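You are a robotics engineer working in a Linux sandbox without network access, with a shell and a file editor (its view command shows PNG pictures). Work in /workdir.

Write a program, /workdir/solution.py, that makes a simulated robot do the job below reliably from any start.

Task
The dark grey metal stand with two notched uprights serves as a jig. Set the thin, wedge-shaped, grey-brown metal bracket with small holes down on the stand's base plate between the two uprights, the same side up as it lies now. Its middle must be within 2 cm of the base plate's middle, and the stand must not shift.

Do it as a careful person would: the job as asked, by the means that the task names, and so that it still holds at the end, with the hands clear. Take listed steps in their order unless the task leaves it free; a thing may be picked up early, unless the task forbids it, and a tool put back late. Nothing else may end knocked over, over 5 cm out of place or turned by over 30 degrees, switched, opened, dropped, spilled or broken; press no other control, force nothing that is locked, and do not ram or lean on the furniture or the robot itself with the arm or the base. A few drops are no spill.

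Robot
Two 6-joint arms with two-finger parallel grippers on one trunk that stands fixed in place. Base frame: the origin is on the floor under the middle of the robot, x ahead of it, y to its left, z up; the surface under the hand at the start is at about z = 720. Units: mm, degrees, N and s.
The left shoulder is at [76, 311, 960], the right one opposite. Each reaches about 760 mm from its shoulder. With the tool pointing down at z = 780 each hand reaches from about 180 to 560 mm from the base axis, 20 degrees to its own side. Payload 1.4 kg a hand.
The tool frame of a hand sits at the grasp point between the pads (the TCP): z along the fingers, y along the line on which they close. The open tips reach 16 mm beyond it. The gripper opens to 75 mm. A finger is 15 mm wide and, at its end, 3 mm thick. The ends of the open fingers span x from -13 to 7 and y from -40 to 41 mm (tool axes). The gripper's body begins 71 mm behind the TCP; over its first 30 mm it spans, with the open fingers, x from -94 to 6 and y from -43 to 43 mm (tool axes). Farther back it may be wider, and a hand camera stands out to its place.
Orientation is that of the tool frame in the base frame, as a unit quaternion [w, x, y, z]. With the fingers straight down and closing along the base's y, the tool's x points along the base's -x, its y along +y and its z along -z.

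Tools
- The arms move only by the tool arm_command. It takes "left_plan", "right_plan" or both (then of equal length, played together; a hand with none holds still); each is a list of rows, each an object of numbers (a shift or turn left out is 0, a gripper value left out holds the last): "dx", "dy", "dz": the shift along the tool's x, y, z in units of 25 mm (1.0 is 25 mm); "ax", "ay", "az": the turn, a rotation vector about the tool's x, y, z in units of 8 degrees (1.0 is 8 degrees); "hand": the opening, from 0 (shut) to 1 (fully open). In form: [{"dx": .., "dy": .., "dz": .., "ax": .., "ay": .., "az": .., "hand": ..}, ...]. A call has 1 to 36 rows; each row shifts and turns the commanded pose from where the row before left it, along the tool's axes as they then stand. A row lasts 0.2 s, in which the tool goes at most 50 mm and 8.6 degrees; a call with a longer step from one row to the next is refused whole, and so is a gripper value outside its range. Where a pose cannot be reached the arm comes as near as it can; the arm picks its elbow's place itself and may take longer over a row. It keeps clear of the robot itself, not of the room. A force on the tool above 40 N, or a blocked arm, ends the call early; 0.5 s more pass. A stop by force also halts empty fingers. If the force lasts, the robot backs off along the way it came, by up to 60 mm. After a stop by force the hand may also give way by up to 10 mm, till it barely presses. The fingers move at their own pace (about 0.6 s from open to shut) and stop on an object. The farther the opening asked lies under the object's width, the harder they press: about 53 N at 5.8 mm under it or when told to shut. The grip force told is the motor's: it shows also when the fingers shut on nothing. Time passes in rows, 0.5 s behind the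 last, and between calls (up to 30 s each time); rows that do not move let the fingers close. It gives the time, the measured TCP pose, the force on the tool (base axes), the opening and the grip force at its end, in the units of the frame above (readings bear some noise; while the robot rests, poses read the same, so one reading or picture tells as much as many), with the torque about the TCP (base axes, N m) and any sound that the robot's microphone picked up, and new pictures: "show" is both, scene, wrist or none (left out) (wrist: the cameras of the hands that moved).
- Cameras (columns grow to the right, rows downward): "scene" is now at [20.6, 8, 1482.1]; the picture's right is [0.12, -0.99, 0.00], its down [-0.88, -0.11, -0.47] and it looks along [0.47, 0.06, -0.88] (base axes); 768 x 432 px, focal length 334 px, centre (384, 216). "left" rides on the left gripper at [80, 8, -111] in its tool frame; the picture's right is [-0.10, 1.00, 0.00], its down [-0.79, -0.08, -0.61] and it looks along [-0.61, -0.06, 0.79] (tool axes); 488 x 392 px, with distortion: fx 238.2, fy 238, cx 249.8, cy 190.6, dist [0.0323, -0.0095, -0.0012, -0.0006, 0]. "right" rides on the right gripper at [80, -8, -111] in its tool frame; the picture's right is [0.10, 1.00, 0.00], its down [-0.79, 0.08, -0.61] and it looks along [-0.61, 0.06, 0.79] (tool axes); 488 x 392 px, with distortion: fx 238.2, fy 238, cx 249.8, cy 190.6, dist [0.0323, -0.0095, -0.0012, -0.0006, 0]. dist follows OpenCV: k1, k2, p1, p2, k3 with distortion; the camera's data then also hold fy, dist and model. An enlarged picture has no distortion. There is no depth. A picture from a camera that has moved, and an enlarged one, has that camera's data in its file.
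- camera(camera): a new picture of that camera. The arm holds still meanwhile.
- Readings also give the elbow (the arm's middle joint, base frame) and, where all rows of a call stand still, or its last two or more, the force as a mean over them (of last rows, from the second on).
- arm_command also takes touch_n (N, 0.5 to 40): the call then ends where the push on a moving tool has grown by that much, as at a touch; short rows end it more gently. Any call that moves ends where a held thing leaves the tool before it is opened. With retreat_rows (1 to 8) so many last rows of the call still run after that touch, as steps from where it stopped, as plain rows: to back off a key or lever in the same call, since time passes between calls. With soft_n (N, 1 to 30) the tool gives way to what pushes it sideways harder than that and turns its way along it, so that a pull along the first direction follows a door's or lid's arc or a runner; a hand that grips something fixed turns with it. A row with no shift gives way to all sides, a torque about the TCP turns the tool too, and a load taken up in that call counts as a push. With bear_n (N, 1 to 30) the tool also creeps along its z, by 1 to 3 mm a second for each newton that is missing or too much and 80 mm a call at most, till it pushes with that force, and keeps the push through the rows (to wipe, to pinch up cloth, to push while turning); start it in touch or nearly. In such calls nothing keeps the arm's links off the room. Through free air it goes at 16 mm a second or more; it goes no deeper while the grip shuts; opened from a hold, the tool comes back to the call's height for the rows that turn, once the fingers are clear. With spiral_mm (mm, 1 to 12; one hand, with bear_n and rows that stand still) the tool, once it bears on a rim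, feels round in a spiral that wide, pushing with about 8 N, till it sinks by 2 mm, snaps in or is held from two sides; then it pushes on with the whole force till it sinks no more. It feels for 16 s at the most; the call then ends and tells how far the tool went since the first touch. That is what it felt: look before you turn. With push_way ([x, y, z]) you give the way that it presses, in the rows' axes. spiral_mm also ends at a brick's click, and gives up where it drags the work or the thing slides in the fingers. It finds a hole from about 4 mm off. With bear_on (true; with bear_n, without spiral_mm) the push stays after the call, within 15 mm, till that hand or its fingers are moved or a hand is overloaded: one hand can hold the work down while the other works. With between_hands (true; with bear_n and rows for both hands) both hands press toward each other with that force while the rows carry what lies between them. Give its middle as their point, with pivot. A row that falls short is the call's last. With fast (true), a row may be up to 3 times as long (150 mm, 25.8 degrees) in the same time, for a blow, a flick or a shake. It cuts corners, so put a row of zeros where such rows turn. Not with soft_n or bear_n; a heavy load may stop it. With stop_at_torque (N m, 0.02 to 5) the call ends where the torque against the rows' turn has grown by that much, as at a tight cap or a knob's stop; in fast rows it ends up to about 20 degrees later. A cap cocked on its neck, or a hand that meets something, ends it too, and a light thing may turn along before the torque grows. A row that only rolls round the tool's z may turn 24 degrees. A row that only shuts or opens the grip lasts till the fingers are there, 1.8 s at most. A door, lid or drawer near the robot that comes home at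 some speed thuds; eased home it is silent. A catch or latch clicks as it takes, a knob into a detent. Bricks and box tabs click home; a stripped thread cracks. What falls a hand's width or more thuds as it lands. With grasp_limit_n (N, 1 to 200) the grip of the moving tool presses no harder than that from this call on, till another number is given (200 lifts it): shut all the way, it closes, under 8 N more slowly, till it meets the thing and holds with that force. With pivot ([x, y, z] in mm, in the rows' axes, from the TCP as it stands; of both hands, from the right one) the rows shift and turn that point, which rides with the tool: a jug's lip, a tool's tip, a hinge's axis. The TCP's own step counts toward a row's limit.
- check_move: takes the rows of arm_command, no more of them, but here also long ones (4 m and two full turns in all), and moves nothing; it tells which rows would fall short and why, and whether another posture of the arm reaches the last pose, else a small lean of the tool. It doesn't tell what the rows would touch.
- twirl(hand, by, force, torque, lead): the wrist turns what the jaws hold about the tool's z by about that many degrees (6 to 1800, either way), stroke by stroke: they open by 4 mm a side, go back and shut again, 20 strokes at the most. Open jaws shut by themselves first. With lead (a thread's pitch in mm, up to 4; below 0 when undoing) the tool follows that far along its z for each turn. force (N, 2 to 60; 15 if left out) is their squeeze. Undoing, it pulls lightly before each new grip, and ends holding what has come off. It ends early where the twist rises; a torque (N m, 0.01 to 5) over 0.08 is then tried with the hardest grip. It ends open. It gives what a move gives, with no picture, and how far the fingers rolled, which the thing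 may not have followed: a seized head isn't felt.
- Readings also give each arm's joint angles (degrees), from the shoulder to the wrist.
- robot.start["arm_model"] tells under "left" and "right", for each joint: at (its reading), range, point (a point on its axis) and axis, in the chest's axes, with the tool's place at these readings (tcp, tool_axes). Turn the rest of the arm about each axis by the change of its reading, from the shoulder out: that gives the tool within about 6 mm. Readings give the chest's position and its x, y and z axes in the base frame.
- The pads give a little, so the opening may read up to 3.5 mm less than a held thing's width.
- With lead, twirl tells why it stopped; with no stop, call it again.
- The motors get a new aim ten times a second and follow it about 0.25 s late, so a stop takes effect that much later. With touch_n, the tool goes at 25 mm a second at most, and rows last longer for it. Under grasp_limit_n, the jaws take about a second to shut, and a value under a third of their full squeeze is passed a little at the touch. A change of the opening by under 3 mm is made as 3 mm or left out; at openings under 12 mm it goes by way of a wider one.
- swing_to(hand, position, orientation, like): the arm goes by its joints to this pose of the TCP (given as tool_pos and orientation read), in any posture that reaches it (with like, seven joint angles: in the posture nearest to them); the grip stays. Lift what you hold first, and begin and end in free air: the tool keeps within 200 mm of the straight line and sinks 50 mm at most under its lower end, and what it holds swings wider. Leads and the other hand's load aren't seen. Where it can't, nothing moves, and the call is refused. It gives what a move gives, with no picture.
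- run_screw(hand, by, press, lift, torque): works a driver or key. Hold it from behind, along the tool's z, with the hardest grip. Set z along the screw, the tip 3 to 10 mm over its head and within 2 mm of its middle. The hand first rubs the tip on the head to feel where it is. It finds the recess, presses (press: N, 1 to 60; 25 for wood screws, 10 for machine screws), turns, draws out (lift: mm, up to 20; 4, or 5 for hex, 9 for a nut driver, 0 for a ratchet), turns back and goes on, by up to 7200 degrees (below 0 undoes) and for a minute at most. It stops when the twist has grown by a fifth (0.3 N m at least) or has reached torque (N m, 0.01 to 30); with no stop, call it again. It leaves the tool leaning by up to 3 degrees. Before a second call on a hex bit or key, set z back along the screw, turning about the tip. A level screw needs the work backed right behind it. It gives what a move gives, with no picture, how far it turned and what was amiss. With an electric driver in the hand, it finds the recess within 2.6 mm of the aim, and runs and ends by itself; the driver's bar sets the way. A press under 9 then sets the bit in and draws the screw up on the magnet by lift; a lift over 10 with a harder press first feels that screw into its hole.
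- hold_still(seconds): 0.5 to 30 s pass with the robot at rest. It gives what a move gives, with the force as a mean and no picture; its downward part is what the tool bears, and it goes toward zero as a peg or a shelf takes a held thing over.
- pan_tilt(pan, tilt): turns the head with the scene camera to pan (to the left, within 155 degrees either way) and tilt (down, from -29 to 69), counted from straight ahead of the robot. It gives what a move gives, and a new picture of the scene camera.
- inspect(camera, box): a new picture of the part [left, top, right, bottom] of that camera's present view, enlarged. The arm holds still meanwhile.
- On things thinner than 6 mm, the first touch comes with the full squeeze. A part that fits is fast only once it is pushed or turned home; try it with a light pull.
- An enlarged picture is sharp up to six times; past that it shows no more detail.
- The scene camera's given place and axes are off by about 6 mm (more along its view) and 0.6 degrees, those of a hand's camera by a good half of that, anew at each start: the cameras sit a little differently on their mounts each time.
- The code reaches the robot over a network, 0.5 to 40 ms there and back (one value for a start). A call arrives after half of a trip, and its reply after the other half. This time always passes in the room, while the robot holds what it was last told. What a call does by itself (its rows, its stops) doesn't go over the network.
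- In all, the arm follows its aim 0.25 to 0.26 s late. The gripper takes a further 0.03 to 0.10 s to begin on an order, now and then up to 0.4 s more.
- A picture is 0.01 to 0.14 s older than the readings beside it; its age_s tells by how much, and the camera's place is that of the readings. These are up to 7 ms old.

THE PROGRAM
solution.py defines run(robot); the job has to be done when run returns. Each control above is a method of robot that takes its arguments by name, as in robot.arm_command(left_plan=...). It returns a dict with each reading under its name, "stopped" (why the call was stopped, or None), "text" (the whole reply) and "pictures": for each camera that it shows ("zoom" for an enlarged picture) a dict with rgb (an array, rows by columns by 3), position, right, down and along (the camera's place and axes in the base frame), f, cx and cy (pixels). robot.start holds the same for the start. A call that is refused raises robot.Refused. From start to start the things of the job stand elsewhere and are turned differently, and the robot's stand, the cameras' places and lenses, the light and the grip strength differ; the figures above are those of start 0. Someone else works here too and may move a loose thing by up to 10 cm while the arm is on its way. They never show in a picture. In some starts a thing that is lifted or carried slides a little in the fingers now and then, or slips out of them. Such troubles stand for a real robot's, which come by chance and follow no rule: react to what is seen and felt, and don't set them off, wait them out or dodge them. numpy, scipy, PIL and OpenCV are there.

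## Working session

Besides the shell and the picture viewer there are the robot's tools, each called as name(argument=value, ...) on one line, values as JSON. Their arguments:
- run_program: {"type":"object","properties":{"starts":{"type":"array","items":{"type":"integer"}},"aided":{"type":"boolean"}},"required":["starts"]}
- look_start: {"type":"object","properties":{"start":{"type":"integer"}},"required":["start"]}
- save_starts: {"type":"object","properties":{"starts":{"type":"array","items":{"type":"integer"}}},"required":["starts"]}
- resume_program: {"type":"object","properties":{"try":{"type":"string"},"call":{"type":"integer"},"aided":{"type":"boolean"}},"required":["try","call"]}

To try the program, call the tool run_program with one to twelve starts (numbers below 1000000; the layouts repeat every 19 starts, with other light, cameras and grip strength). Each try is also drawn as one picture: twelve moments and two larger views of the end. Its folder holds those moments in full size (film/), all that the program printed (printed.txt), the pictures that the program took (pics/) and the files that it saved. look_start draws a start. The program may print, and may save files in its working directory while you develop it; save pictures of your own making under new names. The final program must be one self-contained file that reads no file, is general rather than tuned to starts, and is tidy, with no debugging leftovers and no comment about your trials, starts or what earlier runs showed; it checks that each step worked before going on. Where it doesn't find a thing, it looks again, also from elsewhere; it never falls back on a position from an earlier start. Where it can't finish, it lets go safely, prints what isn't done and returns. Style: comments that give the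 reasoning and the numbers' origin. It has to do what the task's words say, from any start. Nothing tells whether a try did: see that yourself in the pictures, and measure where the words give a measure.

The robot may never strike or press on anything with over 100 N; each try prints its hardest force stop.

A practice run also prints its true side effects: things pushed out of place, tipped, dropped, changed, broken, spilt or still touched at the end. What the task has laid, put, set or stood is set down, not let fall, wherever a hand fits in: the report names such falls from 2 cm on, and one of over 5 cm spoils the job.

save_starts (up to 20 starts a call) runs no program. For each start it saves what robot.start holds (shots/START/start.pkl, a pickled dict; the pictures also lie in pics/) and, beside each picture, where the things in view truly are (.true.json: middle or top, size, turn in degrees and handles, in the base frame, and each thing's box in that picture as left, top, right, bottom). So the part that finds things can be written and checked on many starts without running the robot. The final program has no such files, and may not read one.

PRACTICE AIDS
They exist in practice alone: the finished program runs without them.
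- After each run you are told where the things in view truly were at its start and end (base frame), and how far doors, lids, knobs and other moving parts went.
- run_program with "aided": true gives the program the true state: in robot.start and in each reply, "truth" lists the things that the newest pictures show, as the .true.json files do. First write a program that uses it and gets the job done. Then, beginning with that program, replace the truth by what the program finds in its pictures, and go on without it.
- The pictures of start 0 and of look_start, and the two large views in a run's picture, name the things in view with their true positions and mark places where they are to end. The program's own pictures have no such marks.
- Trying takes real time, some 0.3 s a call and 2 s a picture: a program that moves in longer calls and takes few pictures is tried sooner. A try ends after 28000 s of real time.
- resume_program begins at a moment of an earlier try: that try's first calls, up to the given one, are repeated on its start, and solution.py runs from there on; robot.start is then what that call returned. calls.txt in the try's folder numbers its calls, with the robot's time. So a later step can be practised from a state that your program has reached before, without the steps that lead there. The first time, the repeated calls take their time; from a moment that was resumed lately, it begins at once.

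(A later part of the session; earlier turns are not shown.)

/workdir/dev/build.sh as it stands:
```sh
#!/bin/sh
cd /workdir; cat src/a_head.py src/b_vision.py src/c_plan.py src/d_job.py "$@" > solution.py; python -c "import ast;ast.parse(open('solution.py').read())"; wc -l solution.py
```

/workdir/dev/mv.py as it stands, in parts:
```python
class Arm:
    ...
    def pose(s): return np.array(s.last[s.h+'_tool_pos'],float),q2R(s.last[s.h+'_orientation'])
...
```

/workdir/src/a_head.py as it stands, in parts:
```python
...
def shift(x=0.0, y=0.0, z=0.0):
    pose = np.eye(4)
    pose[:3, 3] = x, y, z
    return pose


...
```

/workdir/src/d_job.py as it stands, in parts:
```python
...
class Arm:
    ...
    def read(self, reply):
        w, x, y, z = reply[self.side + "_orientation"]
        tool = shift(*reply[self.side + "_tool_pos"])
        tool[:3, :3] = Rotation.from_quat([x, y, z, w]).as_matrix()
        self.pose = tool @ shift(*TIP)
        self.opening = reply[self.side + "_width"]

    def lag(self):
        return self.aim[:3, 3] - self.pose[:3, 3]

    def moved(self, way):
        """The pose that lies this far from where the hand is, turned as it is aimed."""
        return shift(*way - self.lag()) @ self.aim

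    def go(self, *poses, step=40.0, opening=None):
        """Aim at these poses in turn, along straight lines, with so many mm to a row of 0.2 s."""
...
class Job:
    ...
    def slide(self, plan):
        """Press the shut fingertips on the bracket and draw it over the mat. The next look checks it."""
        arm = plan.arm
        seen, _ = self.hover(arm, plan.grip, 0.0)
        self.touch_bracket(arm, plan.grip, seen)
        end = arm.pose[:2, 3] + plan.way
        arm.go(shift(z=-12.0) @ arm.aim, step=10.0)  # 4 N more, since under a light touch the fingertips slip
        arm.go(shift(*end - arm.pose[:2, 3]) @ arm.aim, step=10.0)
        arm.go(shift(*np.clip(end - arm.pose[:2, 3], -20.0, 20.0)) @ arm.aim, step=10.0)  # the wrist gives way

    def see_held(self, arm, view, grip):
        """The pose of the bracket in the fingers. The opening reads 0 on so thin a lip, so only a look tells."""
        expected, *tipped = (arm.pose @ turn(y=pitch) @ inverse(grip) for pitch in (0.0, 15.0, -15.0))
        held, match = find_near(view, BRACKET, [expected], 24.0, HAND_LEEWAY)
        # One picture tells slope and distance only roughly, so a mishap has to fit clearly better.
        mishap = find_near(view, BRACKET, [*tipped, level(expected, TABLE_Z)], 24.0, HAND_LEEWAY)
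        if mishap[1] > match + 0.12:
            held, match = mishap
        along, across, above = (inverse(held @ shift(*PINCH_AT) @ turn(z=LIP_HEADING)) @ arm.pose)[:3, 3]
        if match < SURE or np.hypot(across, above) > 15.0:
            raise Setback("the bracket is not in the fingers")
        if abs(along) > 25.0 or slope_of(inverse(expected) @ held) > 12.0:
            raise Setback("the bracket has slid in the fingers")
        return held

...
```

run_program(starts=[230124,972948,867764,76020,58,777777,47,49,55,56,57,60])

```text
start 230124: the program ran to its end; ended at 76 s after 73 calls; force stops 0; side effects: none; picture: runs/031_start230124/film.png
truly, at the start (base frame, mm): bent shield plate middle [628.0, 93.0, 722.0], turned -135.0 degrees; soldering iron rest middle [501.0, -98.0, 753.0], turned -45.0 degrees; solder sucker release button middle [589.0, -295.0, 743.0], slid to -0.0 (shut 0.0, open 3.0); red meter probe middle [493.0, -413.0, 727.0], turned -135.0 degrees; blue solder sucker middle [630.0, -253.0, 730.0], turned -135.0 degrees; black meter probe middle [521.0, -441.0, 727.0], turned -135.0 degrees; block battery middle [714.0, -276.0, 744.0], turned -125.0 degrees; red test lead middle [544.0, -507.0, 725.0]; small flux brush middle [726.0, -132.0, 724.0], turned -133.0 degrees; multimeter dial middle [713.0, -402.0, 757.0], turned to 0.0 degrees (shut 0.0, open 180.0); flux tin lid middle [764.0, -170.0, 739.0], turned -135.0 degrees; black test lead middle [580.0, -525.0, 724.0]; tin of flux paste middle [764.0, -170.0, 730.0], turned -135.0 degrees
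truly, at the end (base frame, mm): bent shield plate middle [501.0, -95.0, 730.0], turned -134.0 degrees; soldering iron rest middle [501.0, -98.0, 753.0], turned -45.0 degrees; red meter probe middle [493.0, -413.0, 727.0], turned -135.0 degrees; black meter probe middle [521.0, -441.0, 727.0], turned -135.0 degrees; solder sucker plunger middle [553.0, -331.0, 730.0], slid to -0.0 (shut 0.0, open 36.0); red test lead middle [544.0, -507.0, 725.0]; blue solder sucker middle [630.0, -253.0, 730.0], turned -135.0 degrees
truly, parts that move: solder sucker release button slides from 0 (shut) to 3 (open) mm: -0 at the start, -0 to -0 on the way, -0 at the end; multimeter dial turns from 0 (shut) to 180 (open) degrees: 0 at the start, 0 to 0 on the way, 0 at the end; solder sucker plunger slides from 0 (shut) to 36 (open) mm: -0 at the start, -0 to -0 on the way, -0 at the end
Looking again: the bracket lies 14 mm from where it was thought to be.
Looking again: the bracket lies 16 mm from where it was thought to be.
Done: the bracket lies on the base plate, 6 mm from its middle.

start 972948: the program ran to its end; ended at 55 s after 58 calls; force stops 0; side effects: none; picture: runs/031_start972948/film.png
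truly, at the start (base frame, mm): bent shield plate middle [628.0, 93.0, 722.0], turned -135.0 degrees; soldering iron rest middle [501.0, -98.0, 753.0], turned -45.0 degrees; solder sucker release button middle [589.0, -295.0, 743.0], slid to -0.0 (shut 0.0, open 3.0); blue solder sucker middle [630.0, -253.0, 730.0], turned -135.0 degrees; red meter probe middle [493.0, -413.0, 727.0], turned -135.0 degrees; black meter probe middle [521.0, -441.0, 727.0], turned -135.0 degrees; block battery middle [714.0, -276.0, 744.0], turned -125.0 degrees; small flux brush middle [726.0, -132.0, 724.0], turned -133.0 degrees; flux tin lid middle [764.0, -170.0, 739.0], turned -135.0 degrees; red test lead middle [544.0, -507.0, 725.0]; tin of flux paste middle [764.0, -170.0, 730.0], turned -135.0 degrees
truly, at the end (base frame, mm): bent shield plate middle [504.0, -97.0, 730.0], turned -135.0 degrees; soldering iron rest middle [501.0, -98.0, 753.0], turned -45.0 degrees; red meter probe middle [493.0, -413.0, 727.0], turned -135.0 degrees; black meter probe middle [521.0, -441.0, 727.0], turned -135.0 degrees; solder sucker plunger middle [553.0, -331.0, 730.0], slid to -0.0 (shut 0.0, open 36.0); red test lead middle [544.0, -507.0, 725.0]; blue solder sucker middle [630.0, -253.0, 730.0], turned -135.0 degrees; black test lead middle [580.0, -525.0, 724.0]
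truly, parts that move: solder sucker release button slides from 0 (shut) to 3 (open) mm: -0 at the start, -0 to -0 on the way, -0 at the end; solder sucker plunger slides from 0 (shut) to 36 (open) mm: -0 at the start, -0 to -0 on the way, -0 at the end; multimeter dial turns from 0 (shut) to 180 (open) degrees: 0 at the start, 0 to 0 on the way, 0 at the end
Done: the bracket lies on the base plate, 7 mm from its middle.

start 867764: the program ran to its end; ended at 112 s after 117 calls; force stops 0; side effects: none; picture: runs/031_start867764/film.png
truly, at the start (base frame, mm): bent shield plate middle [628.0, 93.0, 722.0], turned -135.0 degrees; soldering iron rest middle [501.0, -98.0, 753.0], turned -45.0 degrees; solder sucker plunger middle [553.0, -331.0, 730.0], slid to -0.0 (shut 0.0, open 36.0); solder sucker release button middle [589.0, -295.0, 743.0], slid to -0.0 (shut 0.0, open 3.0); red meter probe middle [493.0, -413.0, 727.0], turned -135.0 degrees; blue solder sucker middle [630.0, -253.0, 730.0], turned -135.0 degrees; black meter probe middle [521.0, -441.0, 727.0], turned -135.0 degrees; block battery middle [714.0, -276.0, 744.0], turned -125.0 degrees; small flux brush middle [726.0, -132.0, 724.0], turned -133.0 degrees; red test lead middle [544.0, -507.0, 725.0]
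truly, at the end (base frame, mm): bent shield plate middle [502.0, -101.0, 730.0], turned -134.0 degrees; soldering iron rest middle [501.0, -98.0, 753.0], turned -45.0 degrees; red meter probe middle [493.0, -413.0, 727.0], turned -135.0 degrees; black meter probe middle [521.0, -441.0, 727.0], turned -135.0 degrees; solder sucker plunger middle [553.0, -331.0, 730.0], slid to -0.0 (shut 0.0, open 36.0); solder sucker release button middle [589.0, -295.0, 743.0], slid to -0.0 (shut 0.0, open 3.0); red test lead middle [544.0, -507.0, 725.0]; blue solder sucker middle [630.0, -253.0, 730.0], turned -135.0 degrees; black test lead middle [580.0, -525.0, 724.0]
truly, parts that move: solder sucker plunger slides from 0 (shut) to 36 (open) mm: -0 at the start, -0 to -0 on the way, -0 at the end; solder sucker release button slides from 0 (shut) to 3 (open) mm: -0 at the start, -0 to -0 on the way, -0 at the end; multimeter dial turns from 0 (shut) to 180 (open) degrees: 0 at the start, 0 to 0 on the way, 0 at the end
Looking again: the bracket lies 19 mm from where it was thought to be.
Looking again: the left arm did not get to its aim.
Done: the bracket lies on the base plate, 4 mm from its middle.

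start 76020: the program ran to its end; ended at 121 s after 115 calls; force stops 0; side effects: none; picture: runs/031_start76020/film.png
truly, at the start (base frame, mm): bent shield plate middle [657.0, 114.0, 722.0], turned -135.0 degrees; soldering iron rest middle [361.0, -144.0, 753.0], turned -45.0 degrees; solder sucker plunger middle [482.0, -331.0, 730.0], slid to -0.0 (shut 0.0, open 36.0); blue solder sucker middle [560.0, -253.0, 730.0], turned -135.0 degrees; red meter probe middle [422.0, -413.0, 727.0], turned -135.0 degrees; black meter probe middle [450.0, -441.0, 727.0], turned -135.0 degrees; small flux brush middle [655.0, -132.0, 724.0], turned -133.0 degrees
truly, at the end (base frame, mm): bent shield plate middle [363.0, -141.0, 730.0], turned -133.0 degrees; soldering iron rest middle [361.0, -144.0, 753.0], turned -45.0 degrees; red meter probe middle [422.0, -413.0, 727.0], turned -135.0 degrees; black meter probe middle [450.0, -441.0, 727.0], turned -135.0 degrees; solder sucker plunger middle [482.0, -331.0, 730.0], slid to -0.0 (shut 0.0, open 36.0); red test lead middle [473.0, -507.0, 725.0]; blue solder sucker middle [560.0, -253.0, 730.0], turned -135.0 degrees; black test lead middle [509.0, -524.0, 724.0]
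truly, parts that move: solder sucker plunger slides from 0 (shut) to 36 (open) mm: -0 at the start, -0 to -0 on the way, -0 at the end; multimeter dial turns from 0 (shut) to 180 (open) degrees: 0 at the start, 0 to 0 on the way, 0 at the end; solder sucker release button slides from 0 (shut) to 3 (open) mm: -0 at the start, -0 to -0 on the way, -0 at the end; red strip switch turns from -12 (shut) to 12 (open) degrees: -12 at the start, -12 to -12 on the way, -12 at the end
Looking again: the bracket lies 29 mm from where it was thought to be.
Looking again: the bracket lies 21 mm from where it was thought to be.
Looking again: the left arm did not get to its aim.
Looking again: the left arm did not get to its aim.
Done: the bracket lies on the base plate, 7 mm from its middle.

start 58: the program ran to its end; ended at 86 s after 90 calls; force stops 0; side effects: none; picture: runs/031_start58/film.png
truly, at the start (base frame, mm): bent shield plate middle [657.0, 114.0, 722.0], turned -135.0 degrees; soldering iron rest middle [361.0, -144.0, 753.0], turned -45.0 degrees; solder sucker release button middle [518.0, -295.0, 743.0], slid to -0.0 (shut 0.0, open 3.0); solder sucker plunger middle [482.0, -331.0, 730.0], slid to -0.0 (shut 0.0, open 36.0); blue solder sucker middle [560.0, -253.0, 730.0], turned -135.0 degrees; red meter probe middle [422.0, -413.0, 727.0], turned -135.0 degrees; small flux brush middle [655.0, -132.0, 724.0], turned -133.0 degrees; black meter probe middle [450.0, -441.0, 727.0], turned -135.0 degrees; block battery middle [644.0, -276.0, 744.0], turned -125.0 degrees; flux tin lid middle [693.0, -170.0, 739.0], turned -135.0 degrees; tin of flux paste middle [693.0, -170.0, 730.0], turned -135.0 degrees
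truly, at the end (base frame, mm): bent shield plate middle [361.0, -146.0, 730.0], turned -133.0 degrees; soldering iron rest middle [361.0, -144.0, 753.0], turned -45.0 degrees; red meter probe middle [422.0, -413.0, 727.0], turned -135.0 degrees; black meter probe middle [450.0, -441.0, 727.0], turned -135.0 degrees; solder sucker plunger middle [482.0, -331.0, 730.0], slid to -0.0 (shut 0.0, open 36.0); red test lead middle [473.0, -507.0, 725.0]; blue solder sucker middle [560.0, -253.0, 730.0], turned -135.0 degrees; black test lead middle [509.0, -524.0, 724.0]; multimeter dial middle [643.0, -402.0, 757.0], turned to 0.0 degrees (shut 0.0, open 180.0)
truly, parts that move: solder sucker release button slides from 0 (shut) to 3 (open) mm: -0 at the start, -0 to -0 on the way, -0 at the end; solder sucker plunger slides from 0 (shut) to 36 (open) mm: -0 at the start, -0 to -0 on the way, -0 at the end; multimeter dial turns from 0 (shut) to 180 (open) degrees: 0 at the start, 0 to 0 on the way, 0 at the end; red strip switch turns from -12 (shut) to 12 (open) degrees: -12 at the start, -12 to -12 on the way, -12 at the end
Done: the bracket lies on the base plate, 3 mm from its middle.

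start 777777: the program ran to its end; ended at 62 s after 64 calls; force stops 0; side effects: none; picture: runs/031_start777777/film.png
truly, at the start (base frame, mm): bent shield plate middle [600.0, 97.0, 722.0], turned -135.0 degrees; soldering iron rest middle [388.0, -124.0, 753.0], turned -45.0 degrees; red meter probe middle [457.0, -378.0, 727.0], turned -135.0 degrees; blue solder sucker middle [595.0, -218.0, 730.0], turned -135.0 degrees; black meter probe middle [485.0, -406.0, 727.0], turned -135.0 degrees; small flux brush middle [690.0, -97.0, 724.0], turned -133.0 degrees
truly, at the end (base frame, mm): bent shield plate middle [385.0, -120.0, 730.0], turned -131.0 degrees; soldering iron rest middle [388.0, -124.0, 753.0], turned -45.0 degrees; red meter probe middle [457.0, -378.0, 727.0], turned -135.0 degrees; black meter probe middle [485.0, -406.0, 727.0], turned -135.0 degrees; solder sucker plunger middle [518.0, -295.0, 730.0], slid to -0.0 (shut 0.0, open 36.0); red test lead middle [509.0, -472.0, 725.0]; black test lead middle [545.0, -489.0, 724.0]; blue solder sucker middle [595.0, -218.0, 730.0], turned -135.0 degrees
truly, parts that move: solder sucker plunger slides from 0 (shut) to 36 (open) mm: -0 at the start, -0 to -0 on the way, -0 at the end; solder sucker release button slides from 0 (shut) to 3 (open) mm: -0 at the start, -0 to -0 on the way, -0 at the end; red strip switch turns from -12 (shut) to 12 (open) degrees: -12 at the start, -12 to -12 on the way, -12 at the end; multimeter dial turns from 0 (shut) to 180 (open) degrees: 0 at the start, 0 to 0 on the way, 0 at the end
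Done: the bracket lies on the base plate, 7 mm from its middle.

start 47: the program ran to its end; ended at 64 s after 67 calls; force stops 0; side effects: none; picture: runs/031_start47/film.png
truly, at the start (base frame, mm): bent shield plate middle [571.0, 49.0, 722.0], turned -135.0 degrees; soldering iron rest middle [373.0, -226.0, 753.0], turned -45.0 degrees; solder sucker plunger middle [482.0, -331.0, 730.0], slid to -0.0 (shut 0.0, open 36.0); blue solder sucker middle [560.0, -253.0, 730.0], turned -135.0 degrees; red meter probe middle [422.0, -413.0, 727.0], turned -135.0 degrees; black meter probe middle [450.0, -441.0, 727.0], turned -135.0 degrees; block battery middle [643.0, -276.0, 744.0], turned -125.0 degrees; small flux brush middle [655.0, -132.0, 724.0], turned -133.0 degrees; red test lead middle [473.0, -507.0, 725.0]; flux tin lid middle [693.0, -170.0, 739.0], turned -135.0 degrees; multimeter dial middle [643.0, -402.0, 757.0], turned to 0.0 degrees (shut 0.0, open 180.0); tin of flux paste middle [693.0, -170.0, 730.0], turned -135.0 degrees; teal multimeter middle [651.0, -410.0, 741.0], turned -135.0 degrees; black test lead middle [509.0, -525.0, 724.0]
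truly, at the end (base frame, mm): bent shield plate middle [375.0, -222.0, 730.0], turned -134.0 degrees; soldering iron rest middle [373.0, -226.0, 753.0], turned -45.0 degrees; red meter probe middle [422.0, -413.0, 727.0], turned -135.0 degrees; black meter probe middle [450.0, -441.0, 727.0], turned -135.0 degrees; solder sucker plunger middle [482.0, -331.0, 730.0], slid to -0.0 (shut 0.0, open 36.0); red test lead middle [473.0, -507.0, 725.0]; blue solder sucker middle [560.0, -253.0, 730.0], turned -135.0 degrees; black test lead middle [509.0, -525.0, 724.0]
truly, parts that move: solder sucker plunger slides from 0 (shut) to 36 (open) mm: -0 at the start, -0 to -0 on the way, -0 at the end; multimeter dial turns from 0 (shut) to 180 (open) degrees: 0 at the start, 0 to 0 on the way, 0 at the end; solder sucker release button slides from 0 (shut) to 3 (open) mm: -0 at the start, -0 to -0 on the way, -0 at the end; red strip switch turns from -12 (shut) to 12 (open) degrees: -12 at the start, -12 to -12 on the way, -12 at the end
Looking again: the bracket lies 19 mm from where it was thought to be.
Done: the bracket lies on the base plate, 8 mm from its middle.

start 49: the program ran to its end; ended at 92 s after 93 calls; force stops 0; side effects: none; picture: runs/031_start49/film.png
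truly, at the start (base frame, mm): bent shield plate middle [589.0, 105.0, 722.0], turned -135.0 degrees; soldering iron rest middle [503.0, -258.0, 753.0], turned -45.0 degrees; solder sucker plunger middle [518.0, -366.0, 730.0], slid to -0.0 (shut 0.0, open 36.0); blue solder sucker middle [595.0, -289.0, 730.0], turned -135.0 degrees; red meter probe middle [457.0, -448.0, 727.0], turned -135.0 degrees
truly, at the end (base frame, mm): bent shield plate middle [508.0, -257.0, 730.0], turned -134.0 degrees; soldering iron rest middle [503.0, -258.0, 753.0], turned -45.0 degrees; red meter probe middle [457.0, -448.0, 727.0], turned -135.0 degrees; solder sucker plunger middle [518.0, -366.0, 730.0], slid to -0.0 (shut 0.0, open 36.0); black meter probe middle [485.0, -476.0, 727.0], turned -135.0 degrees; solder sucker release button middle [554.0, -330.0, 743.0], slid to -0.0 (shut 0.0, open 3.0); red test lead middle [509.0, -543.0, 725.0]; blue solder sucker middle [595.0, -289.0, 730.0], turned -135.0 degrees; black test lead middle [545.0, -560.0, 724.0]
truly, parts that move: solder sucker plunger slides from 0 (shut) to 36 (open) mm: -0 at the start, -0 to -0 on the way, -0 at the end; solder sucker release button slides from 0 (shut) to 3 (open) mm: -0 at the start, -0 to -0 on the way, -0 at the end; red strip switch turns from -12 (shut) to 12 (open) degrees: -12 at the start, -12 to -12 on the way, -12 at the end; multimeter dial turns from 0 (shut) to 180 (open) degrees: 0 at the start, 0 to 0 on the way, 0 at the end
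Looking again: the bracket lies 29 mm from where it was thought to be.
Looking again: the bracket lies 39 mm from where it was thought to be.
Done: the bracket lies on the base plate, 8 mm from its middle.

start 55: the program ran to its end; ended at 78 s after 76 calls; force stops 0; side effects: none; picture: runs/031_start55/film.png
truly, at the start (base frame, mm): bent shield plate middle [588.0, -59.0, 722.0], turned -135.0 degrees; soldering iron rest middle [453.0, -179.0, 753.0], turned -45.0 degrees; solder sucker plunger middle [518.0, -295.0, 730.0], slid to -0.0 (shut 0.0, open 36.0); red meter probe middle [457.0, -378.0, 727.0], turned -135.0 degrees; blue solder sucker middle [595.0, -218.0, 730.0], turned -135.0 degrees; black meter probe middle [485.0, -406.0, 727.0], turned -135.0 degrees
truly, at the end (base frame, mm): bent shield plate middle [454.0, -180.0, 730.0], turned -134.0 degrees; soldering iron rest middle [453.0, -179.0, 753.0], turned -45.0 degrees; red meter probe middle [457.0, -378.0, 727.0], turned -135.0 degrees; black meter probe middle [485.0, -406.0, 727.0], turned -135.0 degrees; solder sucker plunger middle [518.0, -295.0, 730.0], slid to -0.0 (shut 0.0, open 36.0); red test lead middle [509.0, -472.0, 725.0]; solder sucker release button middle [554.0, -259.0, 743.0], slid to -0.0 (shut 0.0, open 3.0); black test lead middle [545.0, -489.0, 724.0]; blue solder sucker middle [595.0, -218.0, 730.0], turned -135.0 degrees
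truly, parts that move: solder sucker plunger slides from 0 (shut) to 36 (open) mm: -0 at the start, -0 to -0 on the way, -0 at the end; solder sucker release button slides from 0 (shut) to 3 (open) mm: -0 at the start, -0 to -0 on the way, -0 at the end; multimeter dial turns from 0 (shut) to 180 (open) degrees: 0 at the start, 0 to 0 on the way, 0 at the end
Looking again: the bracket lies 18 mm from where it was thought to be.
Looking again: the bracket lies 15 mm from where it was thought to be.
Done: the bracket lies on the base plate, 3 mm from its middle.

start 56: the program ran to its end; ended at 54 s after 56 calls; force stops 0; side effects: none; picture: runs/031_start56/film.png
truly, at the start (base frame, mm): bent shield plate middle [600.0, 72.0, 722.0], turned -135.0 degrees; soldering iron rest middle [533.0, -130.0, 753.0], turned -45.0 degrees; solder sucker plunger middle [553.0, -331.0, 730.0], slid to -0.0 (shut 0.0, open 36.0); blue solder sucker middle [631.0, -253.0, 730.0], turned -135.0 degrees; red meter probe middle [493.0, -413.0, 727.0], turned -135.0 degrees
truly, at the end (base frame, mm): bent shield plate middle [532.0, -128.0, 730.0], turned -136.0 degrees; soldering iron rest middle [533.0, -130.0, 753.0], turned -45.0 degrees; red meter probe middle [493.0, -413.0, 727.0], turned -135.0 degrees; black meter probe middle [521.0, -441.0, 727.0], turned -135.0 degrees; solder sucker plunger middle [553.0, -331.0, 730.0], slid to -0.0 (shut 0.0, open 36.0); red test lead middle [544.0, -507.0, 725.0]; blue solder sucker middle [631.0, -253.0, 730.0], turned -135.0 degrees
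truly, parts that move: solder sucker plunger slides from 0 (shut) to 36 (open) mm: -0 at the start, -0 to -0 on the way, -0 at the end; solder sucker release button slides from 0 (shut) to 3 (open) mm: -0 at the start, -0 to -0 on the way, -0 at the end; red strip switch turns from -12 (shut) to 12 (open) degrees: -12 at the start, -12 to -12 on the way, -12 at the end; multimeter dial turns from 0 (shut) to 180 (open) degrees: 0 at the start, 0 to 0 on the way, 0 at the end
Done: the bracket lies on the base plate, 4 mm from its middle.

start 57: the program ran to its end; ended at 83 s after 84 calls; force stops 0; side effects: none; picture: runs/031_start57/film.png
truly, at the start (base frame, mm): bent shield plate middle [626.0, 188.0, 722.0], turned -135.0 degrees; soldering iron rest middle [349.0, -160.0, 753.0], turned -45.0 degrees; solder sucker plunger middle [482.0, -260.0, 730.0], slid to -0.0 (shut 0.0, open 36.0); blue solder sucker middle [560.0, -183.0, 730.0], turned -135.0 degrees; red meter probe middle [422.0, -342.0, 727.0], turned -135.0 degrees; black meter probe middle [450.0, -370.0, 727.0], turned -135.0 degrees; block battery middle [644.0, -205.0, 744.0], turned -125.0 degrees; small flux brush middle [655.0, -61.0, 724.0], turned -133.0 degrees; red test lead middle [473.0, -437.0, 725.0]; flux tin lid middle [693.0, -99.0, 739.0], turned -135.0 degrees; multimeter dial middle [643.0, -332.0, 757.0], turned to 0.0 degrees (shut 0.0, open 180.0); tin of flux paste middle [693.0, -99.0, 730.0], turned -135.0 degrees
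truly, at the end (base frame, mm): bent shield plate middle [354.0, -159.0, 730.0], turned -139.0 degrees; soldering iron rest middle [349.0, -160.0, 753.0], turned -45.0 degrees; red meter probe middle [422.0, -342.0, 727.0], turned -135.0 degrees; black meter probe middle [450.0, -370.0, 727.0], turned -135.0 degrees; solder sucker plunger middle [482.0, -260.0, 730.0], slid to -0.0 (shut 0.0, open 36.0); red test lead middle [473.0, -437.0, 725.0]; solder sucker release button middle [518.0, -224.0, 743.0], slid to -0.0 (shut 0.0, open 3.0); black test lead middle [509.0, -454.0, 724.0]; blue solder sucker middle [560.0, -183.0, 730.0], turned -135.0 degrees; multimeter dial middle [643.0, -332.0, 757.0], turned to 0.0 degrees (shut 0.0, open 180.0)
truly, parts that move: solder sucker plunger slides from 0 (shut) to 36 (open) mm: -0 at the start, -0 to -0 on the way, -0 at the end; multimeter dial turns from 0 (shut) to 180 (open) degrees: 0 at the start, 0 to 0 on the way, 0 at the end; solder sucker release button slides from 0 (shut) to 3 (open) mm: -0 at the start, -0 to -0 on the way, -0 at the end
Looking again: the left arm did not get to its aim.
Looking again: the bracket lies 19 mm from where it was thought to be.
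Looking again: the left arm did not get to its aim.
Done: the bracket lies on the base plate, 8 mm from its middle.

start 60: the program ran to its end; ended at 67 s after 72 calls; force stops 0; side effects: none; picture: runs/031_start60/film.png
truly, at the start (base frame, mm): bent shield plate middle [596.0, 111.0, 722.0], turned -135.0 degrees; soldering iron rest middle [598.0, -93.0, 753.0], turned -45.0 degrees; solder sucker plunger middle [589.0, -295.0, 730.0], slid to -0.0 (shut 0.0, open 36.0); red meter probe middle [528.0, -377.0, 727.0], turned -135.0 degrees; blue solder sucker middle [666.0, -218.0, 730.0], turned -135.0 degrees; black meter probe middle [556.0, -406.0, 727.0], turned -135.0 degrees
truly, at the end (base frame, mm): bent shield plate middle [600.0, -95.0, 730.0], turned -133.0 degrees; soldering iron rest middle [598.0, -93.0, 753.0], turned -45.0 degrees; red meter probe middle [528.0, -377.0, 727.0], turned -135.0 degrees; black meter probe middle [556.0, -406.0, 727.0], turned -135.0 degrees; solder sucker plunger middle [589.0, -295.0, 730.0], slid to -0.0 (shut 0.0, open 36.0); red test lead middle [580.0, -472.0, 725.0]
truly, parts that move: solder sucker plunger slides from 0 (shut) to 36 (open) mm: -0 at the start, -0 to -0 on the way, -0 at the end; solder sucker release button slides from 0 (shut) to 3 (open) mm: -0 at the start, -0 to -0 on the way, -0 at the end; multimeter dial turns from 0 (shut) to 180 (open) degrees: 0 at the start, 0 to 0 on the way, 0 at the end
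Looking again: the bracket lies 18 mm from where it was thought to be.
Done: the bracket lies on the base plate, 5 mm from its middle.
```

```bash
cd /workdir; python dev/miss2.py 031 | cut -c1-130; for r in 57 867764; do echo == $r; grep -B12 -A8 "did not get" runs/031_start$r/log.txt | head -24 | cut -c1-130; done; echo == 49; grep -E "SURVEY|PLAN|>>>|offset|see .* bracket" runs/031_start49/log.txt | cut -c1-130 | head -30
```

```text
031_start55       r roll -90 tilt 25 28 lean -4 1.63 [5.6 1.2 2.9] way [-50.  40.] err [-5.1 -0.6] turn 2.0
031_start58       l roll -90 tilt 35 36 lean -44 1.74 [ 4.7 -2.7 -0.8] way [ -50. -160.] err [-0.2  9.4] turn -2.0
031_start57       l roll 0 tilt 15 17 lean -56 1.79 [ 8.3  3.4 -1.6] way [-20. -10.] err [-12.8  -8.4] turn -1.0
031_start47       l roll 0 tilt 25 26 lean -54 1.71 [ 2.9 -1.6 -0.8] way [-20. -10.] err [-4.6  6.1] turn 1.0
031_start777777   l roll 0 tilt 25 27 lean -48 1.71 [ 4.4 -2.1 -0.3] way [-120.  -70.] err [-5.1  3.9] turn -1.0
031_start867764   l roll 0 tilt 25 27 lean -53 1.72 [ 2.5 -4.7 -1.5] way [-10.  20.] err [-3.4 -3.9] turn 1.0
031_start230124   l roll 0 tilt 35 36 lean -46 1.70 [ 3.1 -5.   2.6] way [-60. -40.] err [-6.   4.8] turn -1.0
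031_start49       l roll 0 tilt 35 37 lean -49 1.67 [ 1.1 -1.9 -0.3] way [-10. -40.] err [-3.3  1.8] turn 0.0
031_start49       l roll 0 tilt 35 36 lean -19 1.61 [ 0.8 -2.5  1.1] way [-20. -30.] err [-5.6  4.6] turn -1.0
031_start56       l roll 0 tilt 35 36 lean -52 1.71 [ 2.  -4.1  0.8] way [-40. -20.] err [-8.   6.8] turn -2.0
031_start57       l roll 0 tilt 35 37 lean -40 1.68 [3.8 1.  0.7] way [-120. -110.] err [ 3.5 -2.4] turn 1.0
031_start60       l roll 0 tilt 35 37 lean -46 1.69 [ 5.6 -2.  -3.1] way [-40. -80.] err [-6.6  1.7] turn 1.0
031_start76020    l roll 0 tilt 35 39 lean -52 1.66 [ 0.1 -2.2 -4.4] way [-50.  30.] err [ 53.9 -31.9] turn 2.0
031_start867764   l roll 0 tilt 35 38 lean -46 1.70 [ 3.4 -3.6 -0.1] way [-60. -50.] err [-7.5  1. ] turn 0.0
031_start972948   l roll 0 tilt 35 37 lean -48 1.80 [ 3.6 -4.8  1.8] way [-60. -40.] err [-7.6  5.1] turn 0.0
031_start76020    l roll 90 tilt 25 27 lean -52 1.63 [ 2.3 -2.2 -3.4] way [-60.  30.] err [-12.4   8.1] turn -3.0
031_start76020    l roll 90 tilt 35 37 lean -43 1.78 [ 2.5 -2.  -2.6] way [-90. -80.] err [-6.5  1.7] turn -3.0
== 57
  13.2 left 2 [632.6, 189.9, 750.1] [-0.2, 0.0, 0.8] 0.0 
       lag [ -2.1   1.1 -11.7] h 14
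    see 3 bracket 1 match 1.77 [626.9 182.1 717.8] -130 vs guess [ 2.  -2.1  1.8] [-0.2  1.6  1.9]
  14.6 left 4 [630.8, 191.0, 736.4] [1.9, 0.6, 1.3] 0.0 
       lag [ -5.4  -0.2 -12.8] h 0
  15.3 left 1 [632.9, 189.3, 736.1] [1.8, 1.0, 2.1] 0.0 
       lag [-10.1   0.6 -18.6] h 0
    see 4 bracket 1 match 1.68 [630.1 178.7 717.7] -129 vs guess [0.5 4.6 0.3] [ 0.1 -0.   1.2]
    offset [ 7.9 -5.1 -3.8] miss [-2.4  3.1  0.8]
  16.3 left 2 [638.1, 188.1, 735.2] [-4.8, 2.2, 5.4] 0.0 
       lag [-15.7   1.9 -29.8] h -1
  20.2 left 17 [533.2, 74.8, 737.6] [4.6, -0.9, 3.7] 0.0 
>>> Looking again: the left arm did not get to its aim.
  22.3 left 8 [473.8, 80.7, 838.4] [2.0, -1.3, -2.6] 0.0 
       lag [20.5 -5.8 32.7] h 102
  24.8 left 10 [270.2, 340.0, 995.2] [2.2, -0.2, -0.8] 0.0 
       lag [ -3.1  -0.7 -10. ] h 260
    see 5 plate 1 match 1.73 [ 348.2 -165.4  721.3] -135 vs guess [-0.5 -0.3  1.3] [ 0.3 -0.1  1.4]
    see 6 bracket 1 match 1.83 [505.   75.1 720. ] -134 vs guess [-1.5 -0.1  0. ] [ 0.  -0.   1.5]
SURVEY scene [505.   75.1 720. ] -134 [ 346.5 -162.3] -135 rel [-280.4  -53.8] 
PLAN ('Pinch', ('right', 35, -18), [array([505.,  75.]), array([607., -26.]), array([ 411., -226.]), array([ 346., -162.])])
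--
    see 11 bracket 1 match 1.81 [510.5  76.2 720.3] -134 vs guess [3.6 0.2 2.9] [-1.3  1.5  0.8]
  43.9 left 4 [520.7, 86.3, 738.5] [-0.9, 0.9, 3.4] 0.0 
== 867764
    see 11 bracket 1 match 1.74 [561.7  37.8 727.5] -136 vs guess [-1.9 -0.1  1.5] [0.3 0.5 0.6]
  46.4 left 3 [567.4, 44.5, 746.2] [-3.0, 2.4, 2.3] 0.0 
       lag [-3.5  2.7 -9.2] h 10
  47.1 left 1 [567.2, 44.7, 743.1] [-2.1, 0.5, 1.1] 0.0 
       lag [ -5.1   4.  -12.1] h 7
  47.8 left 1 [567.4, 45.0, 742.3] [0.4, -0.1, 6.0] 0.0 
       lag [ -6.8   5.  -17.3] h 6
    see 12 bracket 1 match 1.72 [559.8  39.1 726. ] -135 vs guess [ 0.4 -2.3 -1.4] [-0.8 -0.1  0.6]
    offset [ -6.5 -18.    6.1] miss [-4.1 -1.   3.6]
  48.8 left 2 [573.6, 41.6, 742.3] [4.5, -2.5, 5.2] 0.0 
       lag [-13.5   8.7 -29.5] h 6
  49.9 left 3 [570.4, 52.0, 743.1] [6.7, -5.2, 2.3] 0.0 
>>> Looking again: the left arm did not get to its aim.
  52.0 left 8 [523.4, 79.3, 840.2] [8.8, -3.9, -1.8] 0.0 
       lag [ 13.5 -11.3  31.3] h 104
  54.8 left 11 [264.6, 340.2, 1004.9] [3.3, -0.2, 1.7] 0.0 
       lag [  1.8  -1.2 -19.4] h 269
    see 13 plate 1 match 1.64 [505.8 -88.  710.8] -135 vs guess [-5.5  5.4 -9.2] [-0.1 -0.   1.1]
    see 14 bracket 1 match 1.81 [553.6  70.4 720. ] -134 vs guess [-0.1 -0.6  0. ] [0.  0.  2.1]
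SURVEY scene [553.6  70.4 720. ] -134 [506.8 -89.1] -135 rel [-146.1  -79.4] 
PLAN ('Pinch', ('right', 35, -18), [array([554.,  70.]), array([546.,  78.]), array([443., -26.]), array([507., -89.])])
== 49
    see 1 bracket 1 match 1.81 [565.4  89.2 720. ] -136 vs guess [-1.9  0.1 -0. ] [-0.  -0.   0.3]
SURVEY scene [565.4  89.2 720. ] -136 [ 475.5 -273.7] -135 rel [-318.9 -195.2] 
PLAN ('Slide', ('left', 25, -66), array([-10, -40]))
    see 2 bracket 1 match 1.54 [599.4  91.7 727.6] -137 vs guess [-26.   22.    7.7] [ 2.1  2.8 -1.1]
>>> Looking again: the bracket lies 29 mm from where it was thought to be.
    see 4 bracket 1 match 1.81 [565.8  89.5 720. ] -136 vs guess [ 0.5  0.2 -0. ] [-0.  -0.   0.4]
SURVEY scene [565.8  89.5 720. ] -136 [ 475.7 -273.3] -135 rel [-318.8 -195.1] 
PLAN ('Slide', ('left', 35, -66), array([-10, -40]))
    see 5 bracket 1 match 1.66 [595.2  95.2 730.2] -137 vs guess [-2.6 -1.7  5.9] [ 1.7  2.8 -1.2]
    see 6 bracket 1 match 1.58 [589.2  96.  730.7] -135 vs guess [-0.1 -1.9  1.6] [-0.4  0.7  1.9]
    see 7 bracket 1 match 1.67 [589.9  94.9 730.8] -134 vs guess [0.2 1.3 0.1] [-0.  -0.   0.7]
    offset [24.8  5.   9.6] miss [-1.6 -0.5  1.4]
    see 9 bracket 1 match 1.85 [552.5  51.3 720. ] -136 vs guess [-1.3 -0.6 -0. ] [-0.  -0.   0.4]
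SURVEY scene [552.5  51.3 720. ] -136 [ 475.7 -273.4] -135 rel [-282.7 -177.3] 
PLAN ('Pinch', ('right', 35, -18), [array([553.,  51.]), array([ 413., -209.]), array([ 476., -273.])])
    see 10 bracket 1 match 1.75 [585.   80.9 721.9] -137 vs guess [-43.9   1.6   1.9] [-1.6  2.9 -1.1]
>>> Looking again: the bracket lies 39 mm from where it was thought to be.
    see 12 bracket 1 match 1.86 [552.8  51.5 720. ] -136 vs guess [-1.6 -0.6 -0. ] [-0.  -0.   0.4]
SURVEY scene [552.8  51.5 720. ] -136 [ 475.9 -273.2] -135 rel [-282.7 -177.3] 
PLAN ('Slide', ('left', 35, -35), array([-20, -30]))
    see 13 bracket 1 match 1.74 [581.5  55.8 729.1] -136 vs guess [-1.7  1.   2.1] [ 1.7  2.4 -0.4]
    see 14 bracket 1 match 1.70 [577.4  57.4 729.2] -135 vs guess [-2.1 -1.   1.4] [0.8 0.1 0.6]
    see 15 bracket 1 match 1.61 [578.3  57.3 729. ] -135 vs guess [-0.6  0.8 -0.3] [-0.  -0.1  0.6]
    offset [23.8  3.6  8.2] miss [-1.9 -2.1 -0. ]
    see 17 bracket 1 match 1.85 [527.2  26.1 720. ] -137 vs guess [ 0.6 -0.6 -0. ] [-0.  -0.  -0.6]
SURVEY scene [527.2  26.1 720. ] -137 [ 475.8 -273.2] -135 rel [-246.6 -177.1] 
PLAN ('Pinch', ('right', 35, -18), [array([527.,  26.]), array([ 413., -209.]), array([ 476., -273.])])
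    see 18 bracket 1 match 1.78 [557.3  55.5 721.6] -138 vs guess [-3.  -3.   2.8] [-1.7  3.  -1.2]
    see 19 bracket 1 match 1.75 [556.5  49.9 723.3] -138 vs guess [-0.3  1.1  3. ] [-0.9 -0.2  0. ]
    see 20 bracket 1 match 1.62 [560.7  51.4 723. ] -138 vs guess [-4.2  1.7 -0.4] [-0.2 -0.3  0.1]
```

```bash
cd /workdir; grep -B9 "did not get" runs/031_start76020/log.txt | cut -c1-130; python - <<'E'
s=open('src/d_job.py').read()
old=s[s.index("        end = arm.pose[:2, 3] + plan.way"):s.index("    def see_held(")]
new='''        end = arm.pose[:2, 3] + plan.way
        # Under a light touch the fingertips slip. An aim 20 mm below them presses with about 7 N.
        arm.go(shift(z=min(0.0, -20.0 - arm.lag()[2])) @ arm.aim, step=10.0)
        arm.go(shift(*end - arm.pose[:2, 3]) @ arm.aim, step=10.0)
        arm.go(shift(*np.clip(end - arm.pose[:2, 3], -10.0, 10.0)) @ arm.aim, step=10.0)  # the wrist gives way
        arm.go(arm.moved(np.zeros(3)), step=10.0)  # eased off first, the hand does not drag it on in rising

'''
s=s.replace(old,new)
open('src/d_job.py','w').write(s)
E
dev/build.sh dev/spy.py
```

```text
  57.2 left 4 [563.3, 43.0, 744.5] [0.3, -0.4, 1.6] 0.0 
       lag [-10.4   1.8 -17. ] h 9
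  58.0 left 1 [564.1, 42.1, 741.5] [-6.3, 3.0, 5.2] 0.0 
       lag [-10.9   3.  -20. ] h 6
  58.7 left 1 [567.9, 41.2, 741.5] [-5.3, 2.2, 4.9] 0.0 
       lag [-15.2   5.  -26.1] h 6
    see 15 bracket 1 match 1.66 [565.9  32.8 729.4] -137 vs guess [-2.3  2.6  0.1] [-0.5 -0.4  0.5]
    offset [22.7 -7.7  7.9] miss [ 1.  -1.3  4.6]
  59.7 left 2 [575.9, 37.4, 740.6] [-6.8, 4.2, 8.2] 0.0 
>>> Looking again: the left arm did not get to its aim.
--
  77.1 left 1 [562.8, 29.7, 739.3] [1.5, -0.3, 2.1] 0.0 
       lag [-10.6  -1.4 -17.3] h 5
    see 20 bracket 1 match 1.63 [562.2  24.1 727.6] -136 vs guess [0.  1.7 0.1] [ 0.1 -0.3 -0.1]
    offset [ 19.8 -12.6   7.6] miss [0.6 1.4 4.4]
  78.1 left 2 [568.3, 27.4, 738.0] [-4.2, 2.3, 7.0] 0.0 
       lag [-16.5   1.1 -28.3] h 4
  80.3 left 8 [517.3, 49.4, 737.7] [3.7, -3.2, 1.5] 0.0 
       lag [-32.2  12.2 -28.5] h 4
  81.2 left 2 [501.8, 59.3, 737.5] [3.0, -1.1, 1.8] 0.0 
>>> Looking again: the left arm did not get to its aim.
1046 solution.py
```

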